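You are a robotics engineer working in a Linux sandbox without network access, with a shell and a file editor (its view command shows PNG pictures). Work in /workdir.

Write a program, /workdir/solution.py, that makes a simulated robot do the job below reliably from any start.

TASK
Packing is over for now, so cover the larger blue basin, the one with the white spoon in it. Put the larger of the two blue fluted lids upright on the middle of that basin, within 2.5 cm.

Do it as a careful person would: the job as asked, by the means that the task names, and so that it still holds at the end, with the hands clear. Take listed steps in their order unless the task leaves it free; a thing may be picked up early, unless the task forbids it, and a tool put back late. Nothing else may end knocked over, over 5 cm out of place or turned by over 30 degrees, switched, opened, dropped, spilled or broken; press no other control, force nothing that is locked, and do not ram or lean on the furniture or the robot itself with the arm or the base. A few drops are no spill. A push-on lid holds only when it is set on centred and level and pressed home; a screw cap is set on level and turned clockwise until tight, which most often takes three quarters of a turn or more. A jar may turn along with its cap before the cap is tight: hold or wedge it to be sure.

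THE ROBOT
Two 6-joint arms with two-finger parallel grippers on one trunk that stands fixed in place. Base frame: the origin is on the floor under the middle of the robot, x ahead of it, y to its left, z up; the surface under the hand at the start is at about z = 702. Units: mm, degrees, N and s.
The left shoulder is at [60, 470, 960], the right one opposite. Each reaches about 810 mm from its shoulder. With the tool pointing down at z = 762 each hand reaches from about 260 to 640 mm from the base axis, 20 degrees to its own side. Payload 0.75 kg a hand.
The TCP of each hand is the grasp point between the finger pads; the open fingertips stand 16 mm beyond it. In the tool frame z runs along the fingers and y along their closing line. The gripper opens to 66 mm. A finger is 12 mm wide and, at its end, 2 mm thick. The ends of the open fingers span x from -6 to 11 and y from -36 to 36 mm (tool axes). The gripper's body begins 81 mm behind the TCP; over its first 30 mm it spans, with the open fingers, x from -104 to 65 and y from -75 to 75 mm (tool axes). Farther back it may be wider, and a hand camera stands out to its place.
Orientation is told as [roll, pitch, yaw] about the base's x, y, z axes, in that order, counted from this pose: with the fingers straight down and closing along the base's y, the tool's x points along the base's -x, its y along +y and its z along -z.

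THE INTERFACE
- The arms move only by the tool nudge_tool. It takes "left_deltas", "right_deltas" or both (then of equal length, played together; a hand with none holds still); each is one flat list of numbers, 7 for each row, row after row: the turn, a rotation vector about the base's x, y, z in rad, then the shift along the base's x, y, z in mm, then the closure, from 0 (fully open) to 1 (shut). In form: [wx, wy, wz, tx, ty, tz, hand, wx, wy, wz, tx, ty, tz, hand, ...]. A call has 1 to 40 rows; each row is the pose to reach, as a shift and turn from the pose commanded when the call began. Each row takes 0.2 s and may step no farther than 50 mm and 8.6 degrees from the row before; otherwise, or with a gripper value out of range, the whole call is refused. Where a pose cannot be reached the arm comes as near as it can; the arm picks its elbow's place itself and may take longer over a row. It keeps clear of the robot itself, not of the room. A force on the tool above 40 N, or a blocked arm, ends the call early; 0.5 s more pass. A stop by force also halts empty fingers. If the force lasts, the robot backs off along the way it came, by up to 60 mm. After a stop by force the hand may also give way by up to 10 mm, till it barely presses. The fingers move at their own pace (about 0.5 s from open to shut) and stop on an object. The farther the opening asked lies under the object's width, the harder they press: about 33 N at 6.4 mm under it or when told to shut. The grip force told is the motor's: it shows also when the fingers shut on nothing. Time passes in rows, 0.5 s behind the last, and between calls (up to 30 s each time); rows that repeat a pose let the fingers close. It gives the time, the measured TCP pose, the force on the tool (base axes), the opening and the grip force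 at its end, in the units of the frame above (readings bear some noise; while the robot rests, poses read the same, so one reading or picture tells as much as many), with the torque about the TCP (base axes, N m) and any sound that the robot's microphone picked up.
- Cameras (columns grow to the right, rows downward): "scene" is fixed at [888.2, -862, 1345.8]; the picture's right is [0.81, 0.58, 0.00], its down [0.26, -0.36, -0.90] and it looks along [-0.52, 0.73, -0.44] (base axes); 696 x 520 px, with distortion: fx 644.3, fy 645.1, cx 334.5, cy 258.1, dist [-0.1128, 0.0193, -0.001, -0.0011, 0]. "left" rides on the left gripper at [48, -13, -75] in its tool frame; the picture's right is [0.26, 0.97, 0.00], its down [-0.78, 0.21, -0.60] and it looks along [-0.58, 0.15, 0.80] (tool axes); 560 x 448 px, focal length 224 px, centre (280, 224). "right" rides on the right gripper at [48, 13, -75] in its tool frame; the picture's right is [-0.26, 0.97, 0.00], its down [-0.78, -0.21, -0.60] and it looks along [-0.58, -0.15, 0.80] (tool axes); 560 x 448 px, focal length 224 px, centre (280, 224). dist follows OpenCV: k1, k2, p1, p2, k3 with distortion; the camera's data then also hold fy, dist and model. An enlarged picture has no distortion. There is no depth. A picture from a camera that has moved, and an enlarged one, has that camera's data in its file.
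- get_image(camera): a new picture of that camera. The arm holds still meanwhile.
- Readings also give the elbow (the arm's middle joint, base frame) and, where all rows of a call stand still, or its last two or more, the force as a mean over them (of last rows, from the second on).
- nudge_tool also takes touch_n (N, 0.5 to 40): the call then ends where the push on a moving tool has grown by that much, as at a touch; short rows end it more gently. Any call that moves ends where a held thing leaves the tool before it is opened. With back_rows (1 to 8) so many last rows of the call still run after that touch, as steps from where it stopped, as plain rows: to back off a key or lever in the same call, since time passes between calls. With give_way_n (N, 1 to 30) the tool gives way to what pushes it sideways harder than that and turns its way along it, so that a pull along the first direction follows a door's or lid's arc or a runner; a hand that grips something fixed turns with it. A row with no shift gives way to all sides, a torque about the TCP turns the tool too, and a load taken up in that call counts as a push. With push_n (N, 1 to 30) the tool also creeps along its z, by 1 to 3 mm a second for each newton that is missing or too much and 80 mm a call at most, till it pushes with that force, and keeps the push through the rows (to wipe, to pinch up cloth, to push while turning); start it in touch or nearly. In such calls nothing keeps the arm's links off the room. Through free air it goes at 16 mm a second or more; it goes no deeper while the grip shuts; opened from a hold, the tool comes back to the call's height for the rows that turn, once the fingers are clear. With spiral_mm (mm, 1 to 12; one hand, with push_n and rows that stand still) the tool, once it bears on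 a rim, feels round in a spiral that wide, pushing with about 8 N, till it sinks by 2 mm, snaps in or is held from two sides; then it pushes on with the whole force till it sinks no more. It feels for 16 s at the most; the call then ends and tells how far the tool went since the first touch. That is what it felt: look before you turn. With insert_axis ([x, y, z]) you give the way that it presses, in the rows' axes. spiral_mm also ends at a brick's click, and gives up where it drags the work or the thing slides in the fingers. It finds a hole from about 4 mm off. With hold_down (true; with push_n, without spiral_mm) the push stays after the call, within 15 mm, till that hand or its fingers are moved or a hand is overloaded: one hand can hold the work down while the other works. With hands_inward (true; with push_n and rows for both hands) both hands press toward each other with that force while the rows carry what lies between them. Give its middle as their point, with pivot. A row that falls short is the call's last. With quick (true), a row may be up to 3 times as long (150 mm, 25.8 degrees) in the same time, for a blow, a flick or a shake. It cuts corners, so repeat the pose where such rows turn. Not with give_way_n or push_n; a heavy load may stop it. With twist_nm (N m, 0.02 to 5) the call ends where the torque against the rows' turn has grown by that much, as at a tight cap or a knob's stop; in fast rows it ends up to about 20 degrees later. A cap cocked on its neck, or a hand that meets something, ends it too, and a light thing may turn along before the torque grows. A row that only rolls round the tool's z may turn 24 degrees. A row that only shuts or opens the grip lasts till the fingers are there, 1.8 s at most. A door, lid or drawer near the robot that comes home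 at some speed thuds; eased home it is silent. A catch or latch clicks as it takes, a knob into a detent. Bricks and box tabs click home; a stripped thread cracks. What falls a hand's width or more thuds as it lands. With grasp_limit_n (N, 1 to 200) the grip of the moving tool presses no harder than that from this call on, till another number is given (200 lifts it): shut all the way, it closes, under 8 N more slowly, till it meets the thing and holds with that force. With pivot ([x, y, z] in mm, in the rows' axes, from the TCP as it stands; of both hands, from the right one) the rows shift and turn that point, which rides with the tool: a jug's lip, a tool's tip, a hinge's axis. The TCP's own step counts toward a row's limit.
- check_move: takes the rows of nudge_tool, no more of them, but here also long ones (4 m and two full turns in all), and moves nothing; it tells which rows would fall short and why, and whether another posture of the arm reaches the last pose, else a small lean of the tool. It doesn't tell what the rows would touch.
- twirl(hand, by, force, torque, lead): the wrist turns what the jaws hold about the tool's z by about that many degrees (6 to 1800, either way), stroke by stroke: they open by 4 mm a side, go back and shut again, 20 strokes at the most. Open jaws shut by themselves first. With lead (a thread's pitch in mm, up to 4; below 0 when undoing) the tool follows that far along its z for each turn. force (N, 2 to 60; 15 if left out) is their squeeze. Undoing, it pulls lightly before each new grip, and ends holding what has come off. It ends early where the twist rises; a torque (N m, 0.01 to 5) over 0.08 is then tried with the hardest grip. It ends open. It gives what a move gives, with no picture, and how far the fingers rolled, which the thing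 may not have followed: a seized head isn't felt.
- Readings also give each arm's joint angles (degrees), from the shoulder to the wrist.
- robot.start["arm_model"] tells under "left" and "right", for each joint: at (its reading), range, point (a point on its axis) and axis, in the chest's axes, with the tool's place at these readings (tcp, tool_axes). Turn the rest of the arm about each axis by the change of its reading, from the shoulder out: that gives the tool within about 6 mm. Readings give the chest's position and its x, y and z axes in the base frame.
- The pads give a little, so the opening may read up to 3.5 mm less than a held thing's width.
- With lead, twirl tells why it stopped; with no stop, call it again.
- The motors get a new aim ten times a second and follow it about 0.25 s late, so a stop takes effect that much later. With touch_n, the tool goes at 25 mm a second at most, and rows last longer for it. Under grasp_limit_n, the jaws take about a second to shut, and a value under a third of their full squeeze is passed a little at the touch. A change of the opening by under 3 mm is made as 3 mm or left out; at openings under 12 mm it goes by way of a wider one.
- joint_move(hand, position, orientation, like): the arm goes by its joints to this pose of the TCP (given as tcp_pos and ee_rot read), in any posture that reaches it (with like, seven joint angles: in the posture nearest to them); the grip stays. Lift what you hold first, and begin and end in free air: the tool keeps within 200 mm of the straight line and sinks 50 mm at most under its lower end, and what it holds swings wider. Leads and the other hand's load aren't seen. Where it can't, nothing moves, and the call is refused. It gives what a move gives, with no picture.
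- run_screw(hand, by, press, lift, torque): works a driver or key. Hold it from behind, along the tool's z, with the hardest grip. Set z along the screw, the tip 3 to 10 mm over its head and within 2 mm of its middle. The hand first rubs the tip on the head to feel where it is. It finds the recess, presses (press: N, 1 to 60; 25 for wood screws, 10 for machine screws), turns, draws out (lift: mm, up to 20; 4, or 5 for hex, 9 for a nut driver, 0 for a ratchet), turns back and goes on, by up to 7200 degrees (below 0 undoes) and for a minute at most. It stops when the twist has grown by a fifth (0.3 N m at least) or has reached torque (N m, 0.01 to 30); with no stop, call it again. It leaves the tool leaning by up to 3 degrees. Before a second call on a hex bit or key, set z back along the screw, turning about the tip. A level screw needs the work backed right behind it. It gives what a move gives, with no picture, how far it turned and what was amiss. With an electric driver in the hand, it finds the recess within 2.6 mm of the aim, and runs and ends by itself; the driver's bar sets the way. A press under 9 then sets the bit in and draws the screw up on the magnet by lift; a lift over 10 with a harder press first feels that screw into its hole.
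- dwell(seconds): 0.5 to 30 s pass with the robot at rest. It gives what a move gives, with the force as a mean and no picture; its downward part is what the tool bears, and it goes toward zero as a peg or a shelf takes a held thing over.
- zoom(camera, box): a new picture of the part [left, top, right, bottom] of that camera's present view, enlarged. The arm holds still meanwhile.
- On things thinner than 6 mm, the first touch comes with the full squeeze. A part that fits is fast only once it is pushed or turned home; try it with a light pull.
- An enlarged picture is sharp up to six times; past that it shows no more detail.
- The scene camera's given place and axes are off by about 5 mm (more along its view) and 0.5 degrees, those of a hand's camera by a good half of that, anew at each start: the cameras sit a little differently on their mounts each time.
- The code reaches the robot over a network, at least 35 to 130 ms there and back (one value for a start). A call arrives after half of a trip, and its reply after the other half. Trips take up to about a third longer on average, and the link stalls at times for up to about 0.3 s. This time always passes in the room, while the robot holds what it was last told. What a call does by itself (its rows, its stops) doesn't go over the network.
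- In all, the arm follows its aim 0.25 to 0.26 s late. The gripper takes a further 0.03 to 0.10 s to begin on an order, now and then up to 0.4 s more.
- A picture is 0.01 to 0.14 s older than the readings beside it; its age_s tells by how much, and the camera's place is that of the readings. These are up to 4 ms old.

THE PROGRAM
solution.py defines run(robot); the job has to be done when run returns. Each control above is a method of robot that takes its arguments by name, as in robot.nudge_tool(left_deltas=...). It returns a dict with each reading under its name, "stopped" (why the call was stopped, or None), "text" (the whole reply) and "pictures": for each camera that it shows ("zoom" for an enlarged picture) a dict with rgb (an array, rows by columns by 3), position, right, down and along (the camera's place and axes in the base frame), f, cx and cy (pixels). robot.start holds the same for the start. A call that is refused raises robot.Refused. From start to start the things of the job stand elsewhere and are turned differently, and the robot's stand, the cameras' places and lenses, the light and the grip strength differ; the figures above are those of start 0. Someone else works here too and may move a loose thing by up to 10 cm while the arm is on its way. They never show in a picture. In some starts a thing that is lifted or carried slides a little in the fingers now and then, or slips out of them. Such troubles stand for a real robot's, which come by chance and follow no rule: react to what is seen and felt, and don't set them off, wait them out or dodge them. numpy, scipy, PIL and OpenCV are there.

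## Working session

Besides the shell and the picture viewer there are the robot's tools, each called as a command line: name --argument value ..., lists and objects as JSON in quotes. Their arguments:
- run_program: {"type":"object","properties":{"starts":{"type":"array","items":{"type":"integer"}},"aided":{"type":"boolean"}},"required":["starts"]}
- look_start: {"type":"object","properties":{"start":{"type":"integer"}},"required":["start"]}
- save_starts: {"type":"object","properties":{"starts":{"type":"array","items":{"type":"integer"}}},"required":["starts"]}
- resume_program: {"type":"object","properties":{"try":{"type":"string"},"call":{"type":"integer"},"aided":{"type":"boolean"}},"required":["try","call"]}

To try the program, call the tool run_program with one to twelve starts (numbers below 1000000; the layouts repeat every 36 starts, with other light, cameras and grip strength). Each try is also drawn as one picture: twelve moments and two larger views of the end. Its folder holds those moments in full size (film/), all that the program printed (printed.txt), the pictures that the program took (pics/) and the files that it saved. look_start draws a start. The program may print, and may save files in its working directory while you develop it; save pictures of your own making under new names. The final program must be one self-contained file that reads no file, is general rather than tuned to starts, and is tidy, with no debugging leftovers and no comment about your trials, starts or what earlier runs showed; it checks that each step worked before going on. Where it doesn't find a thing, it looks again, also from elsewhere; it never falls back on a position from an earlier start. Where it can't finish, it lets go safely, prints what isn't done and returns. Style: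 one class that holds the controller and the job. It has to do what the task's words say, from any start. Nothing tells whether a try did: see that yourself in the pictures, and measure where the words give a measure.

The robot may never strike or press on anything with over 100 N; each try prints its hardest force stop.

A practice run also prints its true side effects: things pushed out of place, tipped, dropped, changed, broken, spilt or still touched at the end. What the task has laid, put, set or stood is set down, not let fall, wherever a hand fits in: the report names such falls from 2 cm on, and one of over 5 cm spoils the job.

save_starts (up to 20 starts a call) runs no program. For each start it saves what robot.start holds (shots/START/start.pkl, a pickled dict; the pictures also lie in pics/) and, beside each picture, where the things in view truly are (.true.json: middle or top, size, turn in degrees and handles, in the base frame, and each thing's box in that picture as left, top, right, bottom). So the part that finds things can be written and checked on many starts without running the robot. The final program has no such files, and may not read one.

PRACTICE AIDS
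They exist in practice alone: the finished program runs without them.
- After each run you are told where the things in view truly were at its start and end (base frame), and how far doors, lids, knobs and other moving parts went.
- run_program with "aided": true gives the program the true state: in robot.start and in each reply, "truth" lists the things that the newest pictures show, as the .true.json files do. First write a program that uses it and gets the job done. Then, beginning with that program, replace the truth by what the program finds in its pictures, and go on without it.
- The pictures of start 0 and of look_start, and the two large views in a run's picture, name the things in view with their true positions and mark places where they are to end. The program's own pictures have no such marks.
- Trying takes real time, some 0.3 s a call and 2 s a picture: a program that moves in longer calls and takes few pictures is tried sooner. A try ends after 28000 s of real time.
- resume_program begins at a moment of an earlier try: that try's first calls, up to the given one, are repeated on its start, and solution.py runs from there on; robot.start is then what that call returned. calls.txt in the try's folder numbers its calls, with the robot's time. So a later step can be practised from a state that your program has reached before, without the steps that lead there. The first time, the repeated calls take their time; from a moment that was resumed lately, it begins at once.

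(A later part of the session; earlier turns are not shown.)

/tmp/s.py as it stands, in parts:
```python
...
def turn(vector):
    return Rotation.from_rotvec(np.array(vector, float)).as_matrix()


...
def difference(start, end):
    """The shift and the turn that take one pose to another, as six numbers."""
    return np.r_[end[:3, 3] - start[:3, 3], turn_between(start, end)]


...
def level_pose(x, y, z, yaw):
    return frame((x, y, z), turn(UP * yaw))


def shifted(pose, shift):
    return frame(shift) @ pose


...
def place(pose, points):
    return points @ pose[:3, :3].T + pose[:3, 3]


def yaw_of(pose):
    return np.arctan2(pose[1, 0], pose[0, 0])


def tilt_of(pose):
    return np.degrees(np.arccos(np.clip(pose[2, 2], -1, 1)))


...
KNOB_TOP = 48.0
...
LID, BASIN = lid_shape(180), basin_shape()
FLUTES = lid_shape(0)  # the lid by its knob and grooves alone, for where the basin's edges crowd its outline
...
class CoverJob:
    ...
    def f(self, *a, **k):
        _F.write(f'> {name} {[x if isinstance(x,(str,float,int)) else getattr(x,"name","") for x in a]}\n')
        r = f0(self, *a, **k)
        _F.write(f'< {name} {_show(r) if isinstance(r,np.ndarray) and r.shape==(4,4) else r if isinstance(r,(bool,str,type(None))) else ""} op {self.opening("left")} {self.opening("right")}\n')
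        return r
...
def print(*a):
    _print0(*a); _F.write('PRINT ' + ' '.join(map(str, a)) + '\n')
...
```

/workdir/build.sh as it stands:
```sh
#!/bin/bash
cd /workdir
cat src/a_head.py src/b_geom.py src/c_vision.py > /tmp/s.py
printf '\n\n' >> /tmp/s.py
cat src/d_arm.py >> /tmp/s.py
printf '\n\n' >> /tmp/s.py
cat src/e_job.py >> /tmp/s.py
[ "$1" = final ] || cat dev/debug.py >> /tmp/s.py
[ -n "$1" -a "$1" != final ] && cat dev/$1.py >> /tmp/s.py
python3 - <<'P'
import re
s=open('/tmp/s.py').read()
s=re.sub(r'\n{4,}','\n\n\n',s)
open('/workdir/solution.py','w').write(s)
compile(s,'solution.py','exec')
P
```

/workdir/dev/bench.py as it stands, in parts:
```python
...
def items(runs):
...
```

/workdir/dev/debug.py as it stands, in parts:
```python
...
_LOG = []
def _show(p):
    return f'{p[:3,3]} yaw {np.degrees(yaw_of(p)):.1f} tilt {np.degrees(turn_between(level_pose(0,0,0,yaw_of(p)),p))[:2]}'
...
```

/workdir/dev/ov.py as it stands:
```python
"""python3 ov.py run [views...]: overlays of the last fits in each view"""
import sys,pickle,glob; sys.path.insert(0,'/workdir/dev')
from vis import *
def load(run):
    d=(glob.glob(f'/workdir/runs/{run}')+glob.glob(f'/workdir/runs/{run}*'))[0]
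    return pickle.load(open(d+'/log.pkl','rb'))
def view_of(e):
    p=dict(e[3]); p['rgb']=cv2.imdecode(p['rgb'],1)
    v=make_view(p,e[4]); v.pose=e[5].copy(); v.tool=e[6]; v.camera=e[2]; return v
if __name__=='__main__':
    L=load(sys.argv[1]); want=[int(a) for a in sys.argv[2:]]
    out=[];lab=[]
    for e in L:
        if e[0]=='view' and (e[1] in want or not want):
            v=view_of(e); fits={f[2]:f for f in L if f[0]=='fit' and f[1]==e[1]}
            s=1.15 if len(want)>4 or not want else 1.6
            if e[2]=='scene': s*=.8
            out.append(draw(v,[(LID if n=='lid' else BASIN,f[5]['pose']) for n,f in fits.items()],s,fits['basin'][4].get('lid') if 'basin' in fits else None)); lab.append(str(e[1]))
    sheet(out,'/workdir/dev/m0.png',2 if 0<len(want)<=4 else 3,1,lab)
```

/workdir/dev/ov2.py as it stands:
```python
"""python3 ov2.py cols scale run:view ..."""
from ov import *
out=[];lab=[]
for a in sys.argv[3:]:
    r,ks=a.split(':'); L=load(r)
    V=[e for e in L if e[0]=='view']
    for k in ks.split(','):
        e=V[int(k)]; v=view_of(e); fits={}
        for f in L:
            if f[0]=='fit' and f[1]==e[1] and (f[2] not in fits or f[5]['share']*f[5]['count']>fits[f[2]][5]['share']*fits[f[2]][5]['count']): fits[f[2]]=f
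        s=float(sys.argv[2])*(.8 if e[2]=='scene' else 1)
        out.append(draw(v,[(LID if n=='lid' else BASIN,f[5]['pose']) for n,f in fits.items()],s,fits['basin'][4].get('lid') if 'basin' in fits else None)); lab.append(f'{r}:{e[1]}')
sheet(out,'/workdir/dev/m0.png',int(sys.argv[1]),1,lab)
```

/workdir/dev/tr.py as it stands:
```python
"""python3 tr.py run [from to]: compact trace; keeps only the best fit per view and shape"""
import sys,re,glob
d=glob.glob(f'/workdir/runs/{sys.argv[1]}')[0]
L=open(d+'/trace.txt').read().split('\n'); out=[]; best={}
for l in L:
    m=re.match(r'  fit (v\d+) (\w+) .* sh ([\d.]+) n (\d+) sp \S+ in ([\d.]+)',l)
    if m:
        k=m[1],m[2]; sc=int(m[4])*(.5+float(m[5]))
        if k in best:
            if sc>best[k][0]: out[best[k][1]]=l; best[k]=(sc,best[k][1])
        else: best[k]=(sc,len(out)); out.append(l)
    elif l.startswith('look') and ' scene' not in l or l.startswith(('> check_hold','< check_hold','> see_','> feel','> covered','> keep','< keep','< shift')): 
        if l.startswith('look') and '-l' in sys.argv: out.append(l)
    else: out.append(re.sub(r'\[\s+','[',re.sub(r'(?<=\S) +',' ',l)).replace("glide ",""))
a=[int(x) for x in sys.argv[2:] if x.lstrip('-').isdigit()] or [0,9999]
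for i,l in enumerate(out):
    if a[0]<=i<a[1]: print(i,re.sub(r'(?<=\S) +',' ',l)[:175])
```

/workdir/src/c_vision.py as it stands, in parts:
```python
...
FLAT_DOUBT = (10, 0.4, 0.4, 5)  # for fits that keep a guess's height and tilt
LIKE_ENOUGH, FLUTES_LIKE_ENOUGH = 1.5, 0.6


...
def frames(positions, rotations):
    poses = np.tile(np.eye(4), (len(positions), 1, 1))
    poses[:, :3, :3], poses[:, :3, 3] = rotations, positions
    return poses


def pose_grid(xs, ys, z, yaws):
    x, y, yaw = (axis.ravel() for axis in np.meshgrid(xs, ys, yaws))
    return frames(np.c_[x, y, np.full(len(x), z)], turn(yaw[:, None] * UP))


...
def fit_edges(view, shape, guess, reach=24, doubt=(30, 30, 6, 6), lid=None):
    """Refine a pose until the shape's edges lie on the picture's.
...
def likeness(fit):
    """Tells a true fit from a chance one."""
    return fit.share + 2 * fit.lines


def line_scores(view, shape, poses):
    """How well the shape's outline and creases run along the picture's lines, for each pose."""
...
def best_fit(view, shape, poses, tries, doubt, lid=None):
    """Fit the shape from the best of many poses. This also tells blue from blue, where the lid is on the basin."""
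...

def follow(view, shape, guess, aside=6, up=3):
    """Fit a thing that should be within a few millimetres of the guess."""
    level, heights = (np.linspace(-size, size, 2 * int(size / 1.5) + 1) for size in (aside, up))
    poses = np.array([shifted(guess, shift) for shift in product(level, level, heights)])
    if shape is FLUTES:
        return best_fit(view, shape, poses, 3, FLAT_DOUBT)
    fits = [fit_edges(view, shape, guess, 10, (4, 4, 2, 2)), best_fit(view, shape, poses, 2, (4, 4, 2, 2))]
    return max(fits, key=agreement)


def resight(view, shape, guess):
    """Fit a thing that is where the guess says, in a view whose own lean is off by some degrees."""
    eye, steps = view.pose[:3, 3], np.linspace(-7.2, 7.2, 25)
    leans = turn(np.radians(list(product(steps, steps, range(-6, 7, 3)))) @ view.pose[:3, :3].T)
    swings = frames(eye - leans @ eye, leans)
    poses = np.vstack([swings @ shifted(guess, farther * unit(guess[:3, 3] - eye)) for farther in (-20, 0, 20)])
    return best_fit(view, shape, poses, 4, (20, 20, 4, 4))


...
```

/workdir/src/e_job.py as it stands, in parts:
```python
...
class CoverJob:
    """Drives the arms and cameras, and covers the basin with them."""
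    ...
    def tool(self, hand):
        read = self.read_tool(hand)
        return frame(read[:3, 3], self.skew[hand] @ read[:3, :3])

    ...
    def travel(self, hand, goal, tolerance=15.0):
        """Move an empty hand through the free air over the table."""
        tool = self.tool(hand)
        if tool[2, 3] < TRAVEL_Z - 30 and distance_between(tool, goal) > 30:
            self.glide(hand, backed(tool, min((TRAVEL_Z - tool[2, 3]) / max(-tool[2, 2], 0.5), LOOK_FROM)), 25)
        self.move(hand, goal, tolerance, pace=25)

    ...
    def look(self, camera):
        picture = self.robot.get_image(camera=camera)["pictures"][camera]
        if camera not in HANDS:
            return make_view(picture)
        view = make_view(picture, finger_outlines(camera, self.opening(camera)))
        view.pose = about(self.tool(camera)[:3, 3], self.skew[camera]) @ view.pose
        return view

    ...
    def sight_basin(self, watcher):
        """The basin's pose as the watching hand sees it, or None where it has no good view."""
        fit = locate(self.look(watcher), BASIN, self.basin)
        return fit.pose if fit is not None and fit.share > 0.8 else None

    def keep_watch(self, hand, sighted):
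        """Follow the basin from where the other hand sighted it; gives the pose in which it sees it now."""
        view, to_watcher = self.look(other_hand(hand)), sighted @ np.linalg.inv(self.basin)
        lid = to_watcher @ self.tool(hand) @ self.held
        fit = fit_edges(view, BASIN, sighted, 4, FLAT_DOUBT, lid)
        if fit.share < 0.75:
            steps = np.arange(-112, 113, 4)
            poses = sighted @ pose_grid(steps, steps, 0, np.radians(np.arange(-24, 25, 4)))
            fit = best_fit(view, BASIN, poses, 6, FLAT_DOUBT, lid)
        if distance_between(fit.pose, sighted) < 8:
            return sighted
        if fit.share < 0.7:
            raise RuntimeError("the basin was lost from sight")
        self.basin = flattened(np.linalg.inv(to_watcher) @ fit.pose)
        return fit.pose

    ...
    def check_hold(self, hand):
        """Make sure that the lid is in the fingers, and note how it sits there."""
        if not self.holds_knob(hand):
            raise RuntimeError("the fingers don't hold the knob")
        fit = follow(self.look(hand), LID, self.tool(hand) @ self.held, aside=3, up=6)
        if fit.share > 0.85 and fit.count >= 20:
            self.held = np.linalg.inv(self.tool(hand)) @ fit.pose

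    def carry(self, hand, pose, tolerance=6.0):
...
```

View /workdir/dev/m0.png

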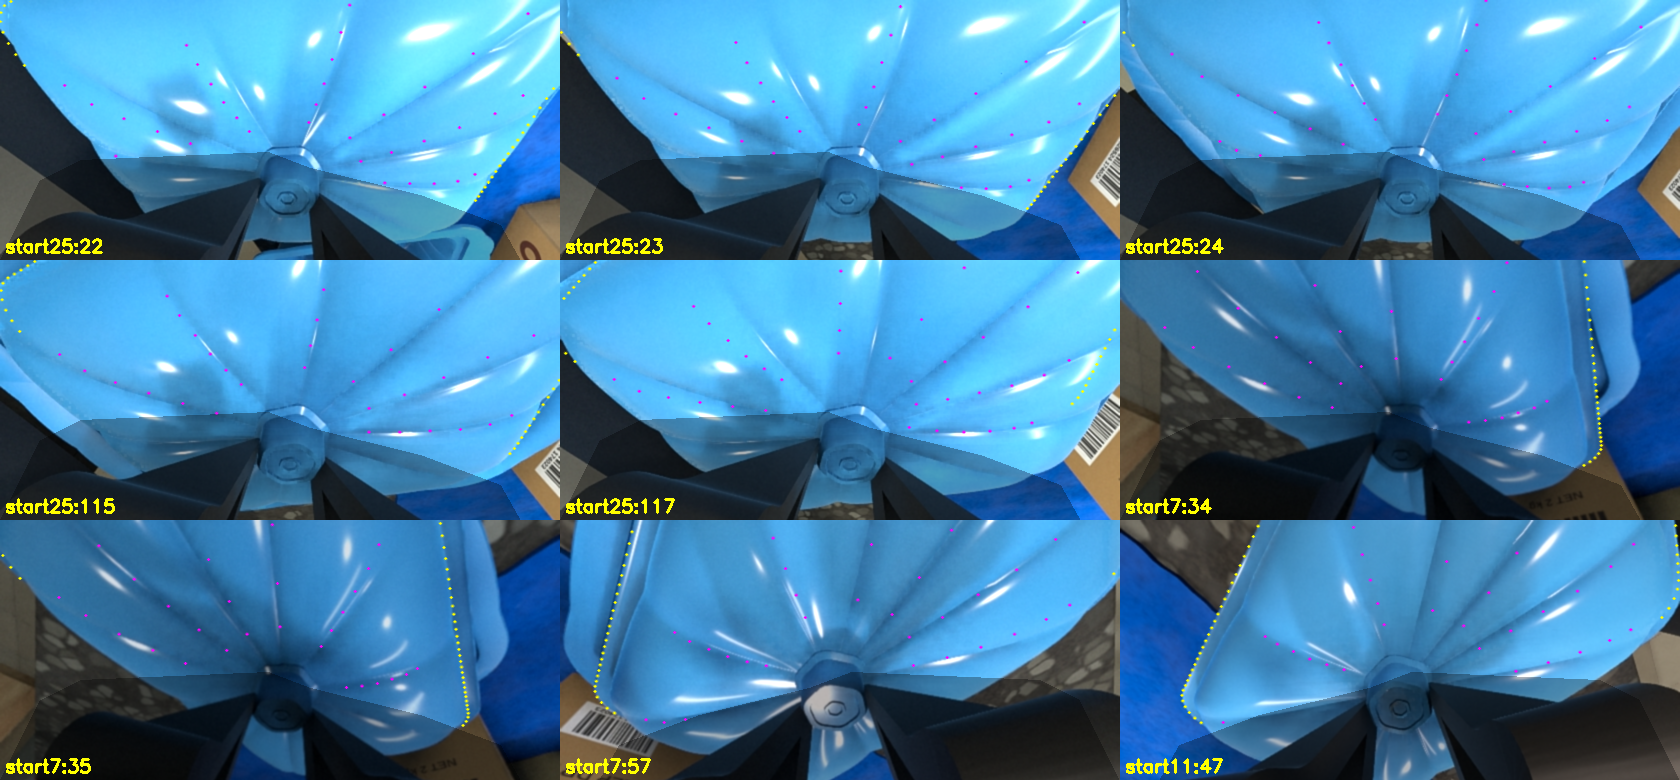

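```bash
cd /workdir/dev && cat > b9.py <<'P'
from bench import *
def slid(view, tool, lid, tilts, pen):
    knob = place(lid, np.array([0, 0, KNOB_TOP - 6]))
    ang=np.array(list(product(tilts, range(-18, 19, 2)))); 
    turns = turn(np.radians(ang[:,:1]*tool[:3,1]+ang[:,1:]*lid[:3,2]))
    turned = frames(knob - turns @ knob, turns) @ lid
    sh=np.array(list(product(range(-4,5,2), (-2, 0, 2), range(-4,9,2))))
    poses = np.vstack([shifted(turned, tool[:3,:3]@s) for s in sh])
    cost=(np.linalg.norm(sh,axis=1)[:,None]+np.linalg.norm(ang*(1,.5),axis=1)[None]).ravel()
    s=line_scores(view,LID,poses); i=(s-pen*cost).argmax()
    return poses[i],s[i]
R={}
for r in sys.argv[1:]:
    L=load(r); V=[e for e in L if e[0]=='view']; txt=open(f'/workdir/runs/{r}/trace.txt').read()
    for blk in re.split(r'> pick',txt)[1:7]:
        ks=list(map(int,re.findall(r'> check_hold.*\nlook v(\d+)',blk)))
        if len(ks)<3: continue
        h0=None; rows=[]
        for k in ks:
            v=view_of(V[k]); F=[f for f in L if f[0]=='fit' and f[1]==k]; T=V[k][7].get('large fluted lid')
            if h0 is None: h0=np.linalg.inv(v.tool)@F[0][3]
            if T is None: continue
            g=v.tool@h0; f=max(F,key=lambda f:(f[5]['count']+1)*(.5+f[5]['inner']))[5]
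            est={'none':g,'old':f['pose'] if f['share']>.85 and f['count']>=20 else F[0][3]}
            est['yaw'],s=slid(v,v.tool,g,[0],.004); est['tilt'],_=slid(v,v.tool,g,range(-9,10,3),.004)
            row={n:np.array([(np.degrees(yaw_of(p))-T['yaw'])%180-90,tilt_of(p)-T['tilt'],*(place(p,np.array([0,0,24.]))-T['centre'])]) for n,p in est.items()}
            if not rows: base=row['none']*(1,0,1,1,1)
            rows.append(1)
            for n in row: R.setdefault(n,[]).append(row[n]-base)
            if abs((row['none']-base)[0])>5 or abs((row['yaw']-base)[0])>4: print(r[4:],k,'s%.2f'%s,*[f'{n} {(row[n]-base)[[0,1,4]].round()}' for n in row])
for n,x in R.items(): x=np.abs(x); print(n,len(x),'yaw,tilt,x,y,z mean',x.mean(0).round(1),'p90',np.percentile(x,90,0).round(1),'max',x.max(0).round())
P
export OMP_NUM_THREADS=1; (python3 b9.py 010_start25 010_start11 010_start14 009_start20 > /tmp/a.txt 2>&1 & python3 b9.py 010_start7 010_start4 010_start31 009_start18 > /tmp/b.txt 2>&1; wait); cat /tmp/a.txt /tmp/b.txt | sed 's/  */ /g'
```

```text
start25 22 s0.13 none [10. 1. 6.] old [10. 0. 6.] yaw [0. 1. 1.] tilt [0. 1. 1.]
start25 23 s0.14 none [10. -0. 6.] old [10. -1. 6.] yaw [-0. -0. 1.] tilt [-0. -0. 1.]
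start25 24 s0.13 none [10. -0. 5.] old [10. -0. 5.] yaw [ 0. -0. 1.] tilt [ 0. -0. 1.]
start11 44 s0.15 none [0. 0. 0.] old [0. 0. 0.] yaw [-4. 0. 2.] tilt [-2. 3. 2.]
start14 56 s0.15 none [-4. -1. 7.] old [-4. 0. 5.] yaw [-4. -1. 6.] tilt [-4. -1. 6.]
start20 51 s0.14 none [ 0. -3. 0.] old [ 0. -3. 0.] yaw [ 4. -3. 4.] tilt [ 4. -3. 4.]
start20 59 s0.14 none [0. 0. 0.] old [0. 0. 0.] yaw [-4. 0. 0.] tilt [-4. 0. 0.]
start20 61 s0.14 none [-0. -1. 1.] old [-0. -1. 1.] yaw [-4. -1. 1.] tilt [-4. -1. 1.]
none 79 yaw,tilt,x,y,z mean [0.9 1.1 1. 1.2 1.4] p90 [2.7 3.2 1.9 1.4 5.4] max [10. 5. 10. 18. 11.]
old 79 yaw,tilt,x,y,z mean [0.9 1.2 1.6 1.8 2.4] p90 [1.7 3.2 3.9 3.4 6.5] max [10. 5. 8. 20. 11.]
yaw 79 yaw,tilt,x,y,z mean [1.1 1.1 1.6 2.6 1.8] p90 [2.2 3.2 3.2 4.7 4.2] max [ 4. 5. 8. 21. 6.]
tilt 79 yaw,tilt,x,y,z mean [1.1 1.3 1.7 2.5 1.8] p90 [2.3 3. 3.7 4.5 4.1] max [ 4. 5. 8. 21. 6.]
start7 34 s0.14 none [ 8. -1. 3.] old [ 8. -0. 3.] yaw [-0. -1. 1.] tilt [0. 2. 3.]
start7 35 s0.13 none [8. 1. 3.] old [8. 0. 3.] yaw [0. 1. 1.] tilt [0. 2. 5.]
start7 37 s0.14 none [ 8. -1. 3.] old [ 8. -1. 3.] yaw [-0. -1. 2.] tilt [-0. 2. 3.]
none 94 yaw,tilt,x,y,z mean [0.5 0.9 0.8 0.6 0.7] p90 [0.6 2.7 1.5 1.5 1.4] max [8. 5. 8. 9. 7.]
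old 94 yaw,tilt,x,y,z mean [0.6 0.9 1.4 1.1 1.9] p90 [1.2 2.6 3.1 3.1 5.6] max [8. 5. 7. 4. 7.]
yaw 94 yaw,tilt,x,y,z mean [0.7 0.9 1.6 1.8 1.8] p90 [2.1 2.7 3.4 3.6 4.1] max [ 4. 5. 10. 8. 5.]
tilt 94 yaw,tilt,x,y,z mean [0.8 1.1 1.5 1.8 1.9] p90 [2.4 2.8 3.1 3.5 4. ] max [ 4. 4. 10. 8. 5.]
```

```bash
cd /workdir/dev && cat > b10.py <<'P'
from bench import *
def slid(view, tool, lid):
    turned = lid @ pose_grid(0, 0, 0, np.radians(np.arange(-20, 21, 2)))
    sh=list(product(range(-4, 5, 2), (-2, 0, 2), range(-4, 11, 2)))
    poses = np.vstack([shifted(turned, tool[:3, :3] @ s) for s in sh])
    s=line_scores(view,LID,poses).reshape(len(sh),-1); i=s.argmax()
    return poses[i],s.max(),s[:,9:12].max()
A=[]
for r in sys.argv[1:]:
    L=load(r); V=[e for e in L if e[0]=='view']; txt=open(f'/workdir/runs/{r}/trace.txt').read()
    for blk in re.split(r'> pick',txt)[1:]:
        ks=list(map(int,re.findall(r'> check_hold.*\nlook v(\d+)',blk)))
        if len(ks)<3: continue
        h0=None; base=None
        for k in ks:
            v=view_of(V[k]); F=[f for f in L if f[0]=='fit' and f[1]==k]; T=V[k][7].get('large fluted lid')
            if h0 is None: h0=np.linalg.inv(v.tool)@F[0][3]
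            if T is None: continue
            g=v.tool@h0; p,s,s0=slid(v,v.tool,g)
            e=lambda p:np.array([(np.degrees(yaw_of(p))-T['yaw'])%180-90,tilt_of(p)-T['tilt'],*(place(p,np.array([0,0,24.]))-T['centre'])])
            if base is None: base=e(g)*(1,0,1,1,1)
            A.append(s/s0)
            if abs((e(g)-base)[0])>5 or s>1.15*s0 or np.abs(e(g)-base)[2:].max()>8: print(r[4:],k,'s%.2f/%.2f'%(s,s0),(e(g)-base).round(),(e(p)-base).round())
print(len(A),np.percentile(A,[50,80,90,95]).round(2).tolist())
P
export OMP_NUM_THREADS=1; (python3 b10.py 010_start25 010_start11 010_start14 009_start20 009_start14 > /tmp/a.txt 2>&1 & python3 b10.py 010_start7 010_start4 010_start31 009_start18 > /tmp/b.txt 2>&1; wait); cat /tmp/a.txt /tmp/b.txt | sed 's/  */ /g;s/\. / /g'
```

```text
start25 22 s0.13/0.07 [10 1 -2 -1 6.] [0 1 2 0 1.]
start25 23 s0.14/0.08 [10 -0 -1 -1 6.] [-0 -0 2 0 1.]
start25 24 s0.13/0.09 [10 -0 -1 -1 5.] [ 0 -0 2 0 1.]
start25 83 s0.20/0.20 [ 1 1 -1 -1 10.] [ 1 1 -2 1 4.]
start25 84 s0.20/0.20 [ 1 1 -1 -1 10.] [ 1 1 -2 2 5.]
start25 85 s0.20/0.20 [ 1 0 -2 -1 10.] [ 1 0 -3 1 4.]
start25 86 s0.20/0.20 [ 0 0 -1 -1 10.] [ 0 0 -2 1 5.]
start25 87 s0.20/0.20 [ 0 0 -2 -1 10.] [ 2 0 -4 0 8.]
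start25 115 s0.09/0.07 [ 0 -2 0 0 0.] [14 -2 0 5 1.]
start25 116 s0.08/0.06 [ 0 -2 -1 0 0.] [ 8 -2 2 1 -11.]
start14 56 s0.15/0.15 [ -4 -1 -10 -18 7.] [ -4 -1 -8 -21 6.]
start14 57 s0.16/0.16 [ -4 0 -9 -17 7.] [ -2 0 -8 -19 5.]
start20 13 s0.16/0.16 [-0 0 1 0 11.] [-0 0 1 4 1.]
start20 14 s0.15/0.15 [-0 -1 1 -1 10.] [-0 -1 1 3 1.]
start20 15 s0.15/0.15 [-1 -1 2 -1 10.] [-1 -1 2 2 1.]
start20 40 s0.13/0.11 [ 4 -1 0 -1 4.] [-0 -1 -1 1 -4.]
start20 111 s0.17/0.17 [ 0 1 0 -1 10.] [-2 1 -2 -2 0.]
start20 112 s0.17/0.17 [-0 -1 -1 -2 11.] [-2 -1 -3 -2 1.]
start20 113 s0.15/0.15 [ 1 1 1 -0 11.] [-1 1 -2 -1 5.]
start20 114 s0.16/0.16 [ 1 -0 -0 -1 10.] [-1 -0 -2 0 0.]
start14 97 s0.17/0.17 [-2 -0 -8 -6 -1.] [-2 -0 -7 -5 -1.]
171 [1.0, 1.0, 1.02, 1.12]
start7 34 s0.14/0.09 [ 8 -1 -4 -2 3.] [-0 -1 0 -4 -2.]
start7 35 s0.14/0.10 [ 8 1 -3 -2 3.] [ 0 1 1 -4 -2.]
start7 37 s0.14/0.10 [ 8 -1 -3 -2 3.] [-0 -1 0 -4 -1.]
start7 133 s0.19/0.19 [-0 -1 0 0 11.] [-0 -1 -3 -1 6.]
start7 134 s0.20/0.20 [-0 -1 -0 -0 10.] [-0 -1 -2 -3 5.]
start7 135 s0.19/0.19 [-0 0 0 1 10.] [-0 0 -3 -1 5.]
start7 136 s0.19/0.19 [-0 0 -0 0 10.] [-2 0 -1 -0 3.]
start4 117 s0.17/0.15 [ 2 3 -6 -14 4.] [ -2 3 -4 -11 2.]
start4 118 s0.18/0.17 [ 2 2 -5 -14 4.] [ -2 2 -3 -10 2.]
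start4 152 s0.19/0.19 [ -2 -0 -5 -10 -0.] [ -2 -0 -7 -11 -0.]
start4 153 s0.18/0.18 [ -1 0 -4 -10 0.] [ -1 0 -4 -10 -2.]
start31 49 s0.17/0.17 [-1 -4 8 -9 6.] [-3 -4 8 -8 3.]
167 [1.0, 1.0, 1.0, 1.04]
```

```bash
cd /workdir && python3 - <<'P'
s=open('src/c_vision.py').read()
a=s.index('def follow('); b=s.index('def resight')
s=s[:a]+'''def follow(view, shape, guess):
    """Fit a thing that should be within a few millimetres of the guess."""
    steps = np.linspace(-6, 6, 9)
    poses = np.array([shifted(guess, shift) for shift in product(steps, steps, steps[2:-2])])
    if shape is FLUTES:
        return best_fit(view, shape, poses, 3, FLAT_DOUBT)
    fits = [fit_edges(view, shape, guess, 10, (4, 4, 2, 2)), best_fit(view, shape, poses, 2, (4, 4, 2, 2))]
    return max(fits, key=agreement)


def after_sliding(view, tool, lid):
    """The new pose of a held lid that has clearly slid or turned in the fingers, or else its old one."""
    turned = lid @ pose_grid(0, 0, 0, np.radians(np.arange(-20, 21, 2)))
    slides = product(range(-4, 5, 2), (-2, 0, 2), range(-6, 13, 2))
    poses = np.vstack([[lid]] + [shifted(turned, tool[:3, :3] @ slide) for slide in slides])
    scores = line_scores(view, LID, poses)
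    return poses[scores.argmax()] if scores.max() > max(1.4 * scores[0], 0.11) else lid


'''+s[b:]
s=s.replace("LIKE_ENOUGH, FLUTES_LIKE_ENOUGH = 1.5, 0.6\n","LIKE_ENOUGH, FLUTES_LIKE_ENOUGH, VERY_LIKE = 1.5, 0.6, 1.9  # see likeness\n")
open('src/c_vision.py','w').write(s)
s=open('src/e_job.py').read()
s=s.replace('''        fit = follow(self.look(hand), LID, self.tool(hand) @ self.held, aside=3, up=6)
        if fit.share > 0.85 and fit.count >= 20:
            self.held = np.linalg.inv(self.tool(hand)) @ fit.pose
''','''        tool = self.tool(hand)
        self.held = np.linalg.inv(tool) @ after_sliding(self.look(hand), tool, tool @ self.held)
''')
s=s.replace("fit is not None and fit.share > 0.8 else None","fit is not None and likeness(fit) > VERY_LIKE else None")
s=s.replace("if fit.share < 0.75:","if likeness(fit) < VERY_LIKE:").replace("if fit.share < 0.7:","if likeness(fit) < VERY_LIKE:")
open('src/e_job.py','w').write(s)
s=open('dev/debug.py').read()
s+='''
_slid0 = after_sliding
def after_sliding(view, tool, lid):
    p = _slid0(view, tool, lid); _LOG.append(('held', view.index, lid, p))
    if p is not lid: _F.write(f'SLID v{view.index} {difference(lid,p)[:3]} {np.degrees(difference(lid,p)[5]):.0f}\\n')
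    return p
'''
open('dev/debug.py','w').write(s)
open('dev/moved.py','w').write('''

# ==== experiment: pretend that the basin stood elsewhere when it was sighted
_sight0 = CoverJob.sight_basin
def _sight(self, watcher):
    s = _sight0(self, watcher)
    if s is None or getattr(self, '_done', False): return s
    self._done = True
    rng = np.random.default_rng(int(abs(self.robot.start['left_tcp_pos'][0] * 10)))
    a = rng.uniform(0.5, 1.6) * np.pi; r = rng.uniform(45, 100)
    D = level_pose(r * np.cos(a), r * np.sin(a), 0, np.radians(rng.uniform(-8, 8)))
    _F.write(f'FAKE {_show(D)}\\n')
    self.basin = self.basin @ D
    return s @ D
CoverJob.sight_basin = _sight
''')
P
./build.sh moved
```

```text
(no output)
```

run_program --starts '[1,5,13,19,27,35]' --aided true

```text
start 1: the program ran to its end; ended at 156 s after 77 calls; force stops 0; side effects: none; picture: runs/011_start1/film.png
truly, at the start (base frame, mm): large fluted lid middle [320.0, 70.0, 726.0], turned -90.0 degrees; large serving basin middle [390.0, -157.0, 743.0], turned -90.0 degrees; serving spoon middle [363.0, -166.0, 747.0], turned 39.0 degrees; icing crumb middle [373.0, -201.0, 706.0], turned -92.0 degrees; ring biscuit middle [466.0, -163.0, 711.0], turned -92.0 degrees; ring biscuit middle [467.0, -124.0, 712.0], turned -92.0 degrees; icing crumb middle [335.0, -152.0, 707.0], turned -92.0 degrees; broken biscuit middle [338.0, -125.0, 709.0], turned -92.0 degrees; icing crumb middle [320.0, -128.0, 707.0], turned -92.0 degrees; taped biscuit carton middle [706.0, 11.0, 822.0], turned -88.0 degrees
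truly, at the end (base frame, mm): large fluted lid middle [383.0, -157.0, 807.0], turned -91.0 degrees; large serving basin middle [390.0, -157.0, 743.0], turned -90.0 degrees; serving spoon middle [364.0, -165.0, 747.0], turned 39.0 degrees; taped biscuit carton middle [706.0, 11.0, 822.0], turned -88.0 degrees
Starting afresh, since the lid is no longer where it was.
Done: the large lid lies on the middle of the large basin.

start 5: the program ran to its end; ended at 189 s after 112 calls; force stops 0; side effects: none; picture: runs/011_start5/film.png
truly, at the start (base frame, mm): large fluted lid middle [306.0, 196.0, 726.0], turned -90.0 degrees; large serving basin middle [390.0, -163.0, 743.0], turned -90.0 degrees; serving spoon middle [363.0, -172.0, 747.0], turned 39.0 degrees; icing crumb middle [326.0, -113.0, 708.0], turned -92.0 degrees; icing crumb middle [342.0, -113.0, 708.0], turned -93.0 degrees; broken biscuit middle [338.0, -131.0, 709.0], turned -92.0 degrees; icing crumb middle [320.0, -134.0, 707.0], turned -92.0 degrees; icing crumb middle [335.0, -158.0, 707.0], turned -92.0 degrees; ring biscuit middle [467.0, -130.0, 712.0], turned -92.0 degrees; ring biscuit middle [466.0, -169.0, 711.0], turned -92.0 degrees; taped biscuit carton middle [706.0, 11.0, 822.0], turned -88.0 degrees
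truly, at the end (base frame, mm): large fluted lid middle [383.0, -165.0, 807.0], turned -87.0 degrees; large serving basin middle [390.0, -163.0, 743.0], turned -90.0 degrees; serving spoon middle [363.0, -172.0, 747.0], turned 39.0 degrees; taped biscuit carton middle [706.0, 11.0, 822.0], turned -88.0 degrees
Done: the large lid lies on the middle of the large basin.

start 13: the program ran to its end; ended at 175 s after 103 calls; force stops 0; side effects: none; picture: runs/011_start13/film.png
truly, at the start (base frame, mm): large fluted lid middle [373.0, 171.0, 726.0], turned -90.0 degrees; large serving basin middle [408.0, -120.0, 743.0], turned -90.0 degrees; serving spoon middle [381.0, -129.0, 747.0], turned 39.0 degrees; icing crumb middle [353.0, -115.0, 707.0], turned -92.0 degrees; broken biscuit middle [356.0, -88.0, 709.0], turned -92.0 degrees; icing crumb middle [339.0, -81.0, 707.0], turned -92.0 degrees; icing crumb middle [391.0, -164.0, 706.0], turned -92.0 degrees; icing crumb middle [344.0, -70.0, 708.0], turned -92.0 degrees; icing crumb middle [360.0, -70.0, 708.0], turned -93.0 degrees; ring biscuit middle [484.0, -126.0, 711.0], turned -92.0 degrees; ring biscuit middle [485.0, -87.0, 712.0], turned -92.0 degrees; crumpled film bag middle [683.0, 267.0, 710.0], its own corners [[642.0, 213.0, 710.0], [711.0, 206.0, 711.0], [723.0, 316.0, 709.0], [653.0, 323.0, 709.0]], 100% lying open; taped biscuit carton middle [756.0, -39.0, 822.0], turned -88.0 degrees
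truly, at the end (base frame, mm): large fluted lid middle [406.0, -119.0, 806.0], turned -88.0 degrees; large serving basin middle [408.0, -120.0, 743.0], turned -90.0 degrees; serving spoon middle [384.0, -127.0, 747.0], turned 39.0 degrees; taped biscuit carton middle [756.0, -39.0, 822.0], turned -88.0 degrees
Done: the large lid lies on the middle of the large basin.

start 19: the program ran to its end; ended at 301 s after 169 calls; force stops 0; side effects: none; picture: runs/011_start19/film.png
truly, at the start (base frame, mm): large fluted lid middle [347.0, 277.0, 726.0], turned -90.0 degrees; large serving basin middle [390.0, -137.0, 743.0], turned -90.0 degrees; icing crumb middle [326.0, -87.0, 708.0], turned -92.0 degrees; icing crumb middle [321.0, -98.0, 707.0], turned -92.0 degrees; icing crumb middle [342.0, -87.0, 708.0], turned -93.0 degrees; icing crumb middle [320.0, -108.0, 707.0], turned -92.0 degrees; broken biscuit middle [338.0, -105.0, 709.0], turned -92.0 degrees; serving spoon middle [363.0, -146.0, 747.0], turned 39.0 degrees; icing crumb middle [335.0, -132.0, 707.0], turned -92.0 degrees; ring biscuit middle [467.0, -104.0, 712.0], turned -92.0 degrees; ring biscuit middle [466.0, -143.0, 711.0], turned -92.0 degrees; taped biscuit carton middle [706.0, 11.0, 822.0], turned -88.0 degrees; crumpled film bag middle [633.0, 318.0, 710.0], its own corners [[592.0, 263.0, 710.0], [661.0, 256.0, 711.0], [673.0, 366.0, 709.0], [603.0, 373.0, 709.0]], 100% lying open
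truly, at the end (base frame, mm): large fluted lid middle [384.0, -137.0, 807.0], turned -88.0 degrees; large serving basin middle [390.0, -137.0, 743.0], turned -90.0 degrees; serving spoon middle [364.0, -145.0, 747.0], turned 39.0 degrees; ring biscuit middle [466.0, -142.0, 711.0], turned -92.0 degrees; taped biscuit carton middle [706.0, 11.0, 822.0], turned -88.0 degrees; four-ring packet middle [553.0, 677.0, 714.0], turned -97.0 degrees
Starting afresh, since the lid is no longer where it was.
Done: the large lid lies on the middle of the large basin.

start 27: the program ran to its end; ended at 191 s after 114 calls; force stops 1, the hardest at 40 N; side effects: none; picture: runs/011_start27/film.png
truly, at the start (base frame, mm): large fluted lid middle [323.0, 281.0, 726.0], turned -90.0 degrees; large serving basin middle [340.0, 60.0, 743.0], turned -90.0 degrees; serving spoon middle [313.0, 51.0, 747.0], turned 39.0 degrees; icing crumb middle [285.0, 65.0, 707.0], turned -92.0 degrees; broken biscuit middle [288.0, 92.0, 709.0], turned -92.0 degrees; icing crumb middle [270.0, 89.0, 707.0], turned -92.0 degrees; icing crumb middle [271.0, 99.0, 707.0], turned -92.0 degrees; icing crumb middle [276.0, 110.0, 708.0], turned -92.0 degrees; icing crumb middle [292.0, 110.0, 708.0], turned -93.0 degrees; ring biscuit middle [416.0, 54.0, 711.0], turned -92.0 degrees; ring biscuit middle [417.0, 93.0, 712.0], turned -92.0 degrees; crumpled film bag middle [583.0, 318.0, 710.0], its own corners [[542.0, 263.0, 710.0], [611.0, 256.0, 711.0], [623.0, 366.0, 709.0], [553.0, 373.0, 709.0]], 100% lying open; four-ring packet middle [503.0, 677.0, 714.0], turned -97.0 degrees; taped biscuit carton middle [656.0, 11.0, 822.0], turned -88.0 degrees; rubber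 scrap middle [685.0, 517.0, 709.0], turned -90.0 degrees; full carrier bag middle [447.0, 775.0, 731.0], turned -102.0 degrees
truly, at the end (base frame, mm): large fluted lid middle [345.0, 64.0, 809.0], turned -93.0 degrees; large serving basin middle [340.0, 60.0, 743.0], turned -90.0 degrees; serving spoon middle [313.0, 51.0, 747.0], turned 39.0 degrees; taped biscuit carton middle [656.0, 11.0, 822.0], turned -88.0 degrees; ring biscuit middle [337.0, -734.0, 732.0], turned -72.0 degrees; small serving basin middle [320.0, -750.0, 736.0], turned -86.0 degrees; ring biscuit middle [314.0, -733.0, 719.0], turned 21.0 degrees; ring biscuit middle [363.0, -727.0, 712.0], turned 111.0 degrees; ring biscuit middle [377.0, -745.0, 722.0], turned 45.0 degrees
Starting afresh, since the left arm was stopped: stopped in row 3 (left hand): the force on the tool passed its limit at 40 N (the readings are from after the stop); the commanded pose is now the measured one.
Done: the large lid lies on the middle of the large basin.

start 35: the program ran to its end; ended at 189 s after 114 calls; force stops 0; side effects: none; picture: runs/011_start35/film.png
truly, at the start (base frame, mm): large fluted lid middle [390.0, 229.0, 726.0], turned -90.0 degrees; large serving basin middle [440.0, -177.0, 743.0], turned -90.0 degrees; serving spoon middle [413.0, -186.0, 747.0], turned 39.0 degrees; icing crumb middle [376.0, -127.0, 708.0], turned -92.0 degrees; broken biscuit middle [388.0, -145.0, 709.0], turned -92.0 degrees; ring biscuit middle [517.0, -144.0, 712.0], turned -92.0 degrees; ring biscuit middle [516.0, -183.0, 711.0], turned -92.0 degrees
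truly, at the end (base frame, mm): large fluted lid middle [435.0, -175.0, 806.0], turned -90.0 degrees; large serving basin middle [439.0, -177.0, 743.0], turned -90.0 degrees; serving spoon middle [417.0, -184.0, 747.0], turned 40.0 degrees; taped biscuit carton middle [756.0, 11.0, 822.0], turned -88.0 degrees
Done: the large lid lies on the middle of the large basin.
```

```bash
cd /workdir; for r in 1 5 13 19 27 35; do echo "=== $r"; grep -E "^(TRUE|FAKE|PRINT|PLAN|SLID|< sight|< keep)" runs/011_start$r/trace.txt | sed -e 's/tilt \[.*//' -e 's/\.0//g' -e 's/PRINT //' -e 's/: the large lid lies.*//' -e 's/Starting afresh, since/AF/' -e 's/stopped: stopped in row//' -e 's/; the commanded.*//' | cut -c1-90 | head -32; done; python3 dev/tr.py 011_start27 | grep -B16 -A8 "passed its limit" | cut -c1-170 | head -34
```

```text
=== 1
TRUE f:[320, 70, 726] y-90 t0 s:[390, -157, 743] y-90 t0
PLAN right yaw 60 lean 14 end [ 393.1 -163.5  788.6] yaw -1.9 
< sight_basin None op 66 66
TRUE f:[329, 8, 726] y-85 t0 s:[390, -157, 743] y-90 t0
AF the lid is no longer where it was.
PLAN right yaw 60 lean 7 end [ 391.7 -163.1  788.8] yaw -2.1 
< sight_basin None op 66 66
TRUE f:[383, -157, 807] y-91 t2 s:[390, -157, 743] y-90 t0
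Done
=== 5
TRUE f:[306, 196, 726] y-90 t0 s:[390, -163, 743] y-90 t0
PLAN left yaw -60 lean 0 end [317.   50.2 702. ] yaw -2.4 
TRUE f:[315, 48, 726] y-88 t0 s:[390, -163, 743] y-90 t0
PLAN right yaw 60 lean 7 end [ 385.1 -154.2  782.6] yaw -2.5 
< sight_basin [ 377.5 -174.7  714.6] yaw -3.6 
FAKE [-44.3 -65.    0. ] yaw -4.2 
SLID v26 [-0.1  3.7 -7.6] -2
< keep_watch [ 377.7 -175.4  714.6] yaw -3 
< keep_watch [ 377.7 -175.4  714.6] yaw -3 
< keep_watch [ 377.7 -175.4  714.6] yaw -3 
TRUE f:[383, -165, 807] y-87 t2 s:[390, -163, 743] y-90 t0
Done
=== 13
TRUE f:[373, 171, 726] y-90 t0 s:[408, -120, 743] y-90 t0
PLAN left yaw -60 lean 0 end [317.   88.9 702. ] yaw -1.5 
TRUE f:[320, 93, 726] y-94 t0 s:[408, -120, 743] y-90 t0
PLAN right yaw 60 lean 14 end [ 402.9 -115.8  787.2] yaw -1.4 
< sight_basin None op 65.9 65.9
SLID v28 [-1.   2.  -3.9] -2
TRUE f:[406, -119, 806] y-88 t2 s:[408, -120, 743] y-90 t0
Done
=== 19
TRUE f:[347, 277, 726] y-90 t0 s:[390, -137, 743] y-90 t0
PLAN left yaw -60 lean 0 end [317.   70.5 702. ] yaw -2.8 
TRUE f:[320, 65, 726] y-98 t0 s:[390, -137, 743] y-90 t0
PLAN right yaw 60 lean 7 end [ 385.3 -134.1  788.9] yaw -2.8 
< sight_basin [ 429.  -135.2  726.8] yaw 2.6 
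FAKE [ -4.3 -62.1   0. ] yaw -5.1 
TRUE f:[356, 139, 726] y-99 t0 s:[390, -137, 743] y-90 t0
AF the lid is no longer where it was.
PLAN left yaw -60 lean 0 end [317.   69.7 702. ] yaw -2.9 
TRUE f:[319, 63, 726] y-98 t0 s:[390, -137, 743] y-90 t0
PLAN right yaw 60 lean 7 end [ 385.9 -134.3  789.1] yaw -2.7 
< sight_basin [ 426.6 -135.7  726.6] yaw 2.6 
SLID v45 [ 1.5  4.7 -3.4] -2
< keep_watch [ 426.6 -135.7  726.6] yaw 2.6 
< keep_watch [ 426.6 -135.7  726.6] yaw 2.6 
TRUE f:[384, -137, 807] y-88 t2 s:[390, -137, 743] y-90 t0
Done
=== 27
TRUE f:[323, 281, 726] y-90 t0 s:[340, 60, 743] y-90 t0
PLAN left yaw -60 lean 0 end [345.8  64.3 784.3] yaw -5 
< sight_basin [330.7  60.5 709. ] yaw -1.4 
FAKE [-62.    5.8   0. ] yaw -6 
SLID v17 [-0.9  1.8 -4. ] 2
AF the left arm was  3 (left hand): the force on the tool passed its limit at 40 N (the re
SLID v18 [0.6 4.4 6. ] -6
TRUE f:[329, 275, 726] y-93 t0 s:[340, 60, 743] y-90 t0
PLAN left yaw -60 lean 0 end [341.6  61.1 783.9] yaw -5 
< sight_basin [330.8  60.  709.4] yaw -1.3 
SLID v32 [-0.8  1.9 -4. ] 2
< keep_watch [330.8  60.  709.4] yaw -1.3 
< keep_watch [330.8  60.  709.4] yaw -1.3 
TRUE f:[345, 64, 809] y-93 t0 s:[340, 60, 743] y-90 t0
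Done
=== 35
TRUE f:[390, 229, 726] y-90 t0 s:[440, -177, 743] y-90 t0
PLAN left yaw -60 lean 0 end [317.   30.2 702. ] yaw 2 
SLID v15 [ 1.1 -1.7  0. ] 0
TRUE f:[319, 29, 726] y-91 t0 s:[440, -177, 743] y-90 t0
PLAN right yaw 60 lean 7 end [ 438.  -175.   782.5] yaw 1.9 
< sight_basin [ 453.3 -172.5  713.9] yaw 2 
FAKE [-96.9  -1.9   0. ] yaw -1.7 
SLID v27 [ 0.2  4.7 -1.4] 2
SLID v29 [-1.7  1.  -0. ] -2
< keep_watch [ 453.  -172.8  713.8] yaw 2.1 
< keep_watch [ 453.  -172.8  713.8] yaw 2.1 
< keep_watch [ 453.  -172.8  713.8] yaw 2.1 
TRUE f:[435, -175, 806] y-90 t2 s:[439, -177, 743] y-90 t0
Done
39   fit v14 lid [327.6 284.2 699.9] yaw -4.4 tilt [-0.1 0.2] d 2.1 sh 1.00 n 51 sp 0.3 in 0.61 ls 0.54
40 < close_in [327.8 284.3 699.9] yaw -4.4 tilt [-0. 0.] op 66.0 66.0
41     left to [329.1 281.6 754.9] way [1.7 -0. -9.5] err [0. -0.3 1. ] [0.2 0.3 0.2] F [-6.7, 4.0, 6.9] op 66.0 
42       creep [329.4 281.9 752.8] F [-7.2, 4.3, 6.9]
43       creep [329.7 281.7 752.6] F [-7.6, 4.7, 11.4]
44     left to [329.7 281.7 754.1] way [0. 0. 1.5] err [-0.3 -0.1 1.3] [0.1 -0. -0.2] F [-1.1, -1.1, -9.1] op 66.0 
45 < feel_down True op 66.0 66.0
46 < pick None op 25.3 66.0
47     left to [330. 281.8 767.8] way [-0.5 0.1 14.9] err [0.8 -0.3 1.9] [-0.1 -0. -0.2] F [9.9, -6.0, -11.4] op 25.3 
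48     left to [330. 281.8 874. ] way [0.8 -0.3 108.1] err [-0.5 1.3 1.3] [-0.3 -0.3 -0.2] F [0.8, -0.7, -11.4] op 25.3 
49 SLID v17 [-0.9 1.8 -4. ] 2
50     left to [285.9 71.8 878. ] way [-44.6 -208.7 5.3] err [-16.4 -9. 2.2] [-0.7 1.5 -0. ] F [1.2, 18.8, 1.9] op 25.3 
51     left to [285.9 71.8 878. ] way [-16.4 -9. 2.2] err [-14.7 -4.5 -3.5] [-0.1 1.7 -0.5] F [18.7, 2.0, -3.5] op 25.6 
52     left to [285.9 71.8 878. ] way [-14.7 -4.5 -3.5] err [-14.7 -4.9 -3. ] [0.1 1.7 -0.7] F [27.4, 3.6, 10.2] op 25.6 
53     left to [285.9 71.8 878. ] way [-14.7 -4.9 -3. ] err [-15.5 -7.6 0.5] [-0.1 0.5 -1.6] F [27.9, 20.6, 6.7] op 25.6 
54     left to [285.9 71.8 878. ] way [-15.5 -7.6 0.5] err [-16.1 -7.6 -1.7] [0. 0.5 -1.7] F [-0.5, 1.5, 0.1] op 25.6 stopped in row 3 (left hand): the force on the tool 
55 PRINT Starting afresh, since the left arm was stopped: stopped in row 3 (left hand): the force on the tool passed its limit at 40 N (the readings are from after the st
56     left to [318.1 79.5 894.6] way [16. 0. 15.] err [0.8 -1. 6.2] [-0.5 -0.5 0.1] F [-10.6, 15.0, -1.6] op 25.6 
57     left to [318.1 79.5 894.6] way [0.8 -1. 6.2] err [0.2 1.2 1.6] [-0.3 0. 0.2] F [2.4, -4.4, -7.9] op 25.6 
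58 SLID v18 [0.6 4.4 6. ] -6
59     left to [318.5 75.3 888.6] way [0.6 -3. -4.4] err [0.6 1.6 -3.3] [0.5 0.4 -0.1] F [-1.1, 1.8, 3.1] op 25.6 
60     left to [331.4 275.7 872.1] way [13.5 202. -19.8] err [-0.7 -1.3 -4.5] [0.2 -0.4 -0.1] F [11.5, -9.3, -3.5] op 25.6 
61 > set_down ['left', '']
62     left to [331.4 275.7 764.8] way [-0.7 -1.3 -111.8] err [3.4 -1.6 -0.4] [0.1 0.2 0.2] F [2.0, 0.4, 6.3] op 25.6 
63     left to [331.4 275.7 764.8] way [3.4 -1.6 -0.4] err [0.2 -0.4 0. ] [0.1 -0.2 -0.2] F [-5.5, 3.4, 3.4] op 25.6 
```

```bash
cd /workdir && for r in 1 13; do grep -A12 "> sight_basin" runs/011_start$r/trace.txt | grep -m6 -E "look|fit" | cut -c1-140; done; cd dev; python3 ov2.py 3 1.0 011_start1:$(grep -A1 "> sight_basin" ../runs/011_start1/trace.txt | grep -o "look v[0-9]*" | sed 's/look v//' | paste -sd,) 011_start13:$(grep -A1 "> sight_basin" ../runs/011_start13/trace.txt | grep -o "look v[0-9]*" | sed 's/look v//' | paste -sd,)
```

```text
look v10 left t 37.4
  fit v10 basin [ 362.6 -128.6  658.1] yaw 2.7 tilt [3.5 6.4] d 14.8 sh 0.97 n 195 sp 1.5 in 0.71 ls 0.76
  fit v10 basin [ 362.7 -128.8  658. ] yaw 2.7 tilt [3.4 6.4] d 7.1 sh 0.98 n 196 sp 1.5 in 0.71 ls 0.76
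  fit v10 basin [ 362.7 -128.9  658. ] yaw 2.7 tilt [3.4 6.4] d 26.2 sh 0.98 n 196 sp 1.5 in 0.71 ls 0.76
  fit v10 basin [ 362.7 -129.   657.9] yaw 2.7 tilt [3.4 6.4] d 26.5 sh 0.98 n 196 sp 1.5 in 0.71 ls 0.76
  fit v10 basin [ 361.  -109.1  657.9] yaw 3.1 tilt [-10.6   5.5] d 92.3 sh 0.70 n 120 sp 2.8 in 0.52 ls 0.51
look v21 left t 101.1
  fit v21 basin [380.9 -88.6 670.9] yaw 3.4 tilt [1.9 7.2] d 6.0 sh 0.98 n 196 sp 1.5 in 0.95 ls 0.75
  fit v21 basin [380.9 -88.5 671. ] yaw 3.5 tilt [1.9 7.2] d 16.1 sh 0.98 n 196 sp 1.5 in 0.95 ls 0.75
  fit v21 basin [380.9 -88.8 670.8] yaw 3.4 tilt [1.9 7.2] d 25.1 sh 0.98 n 196 sp 1.5 in 0.95 ls 0.75
  fit v21 basin [380.9 -88.5 671. ] yaw 3.4 tilt [1.9 7.2] d 16.3 sh 0.98 n 196 sp 1.5 in 0.95 ls 0.75
look v22 right t 105.9
```

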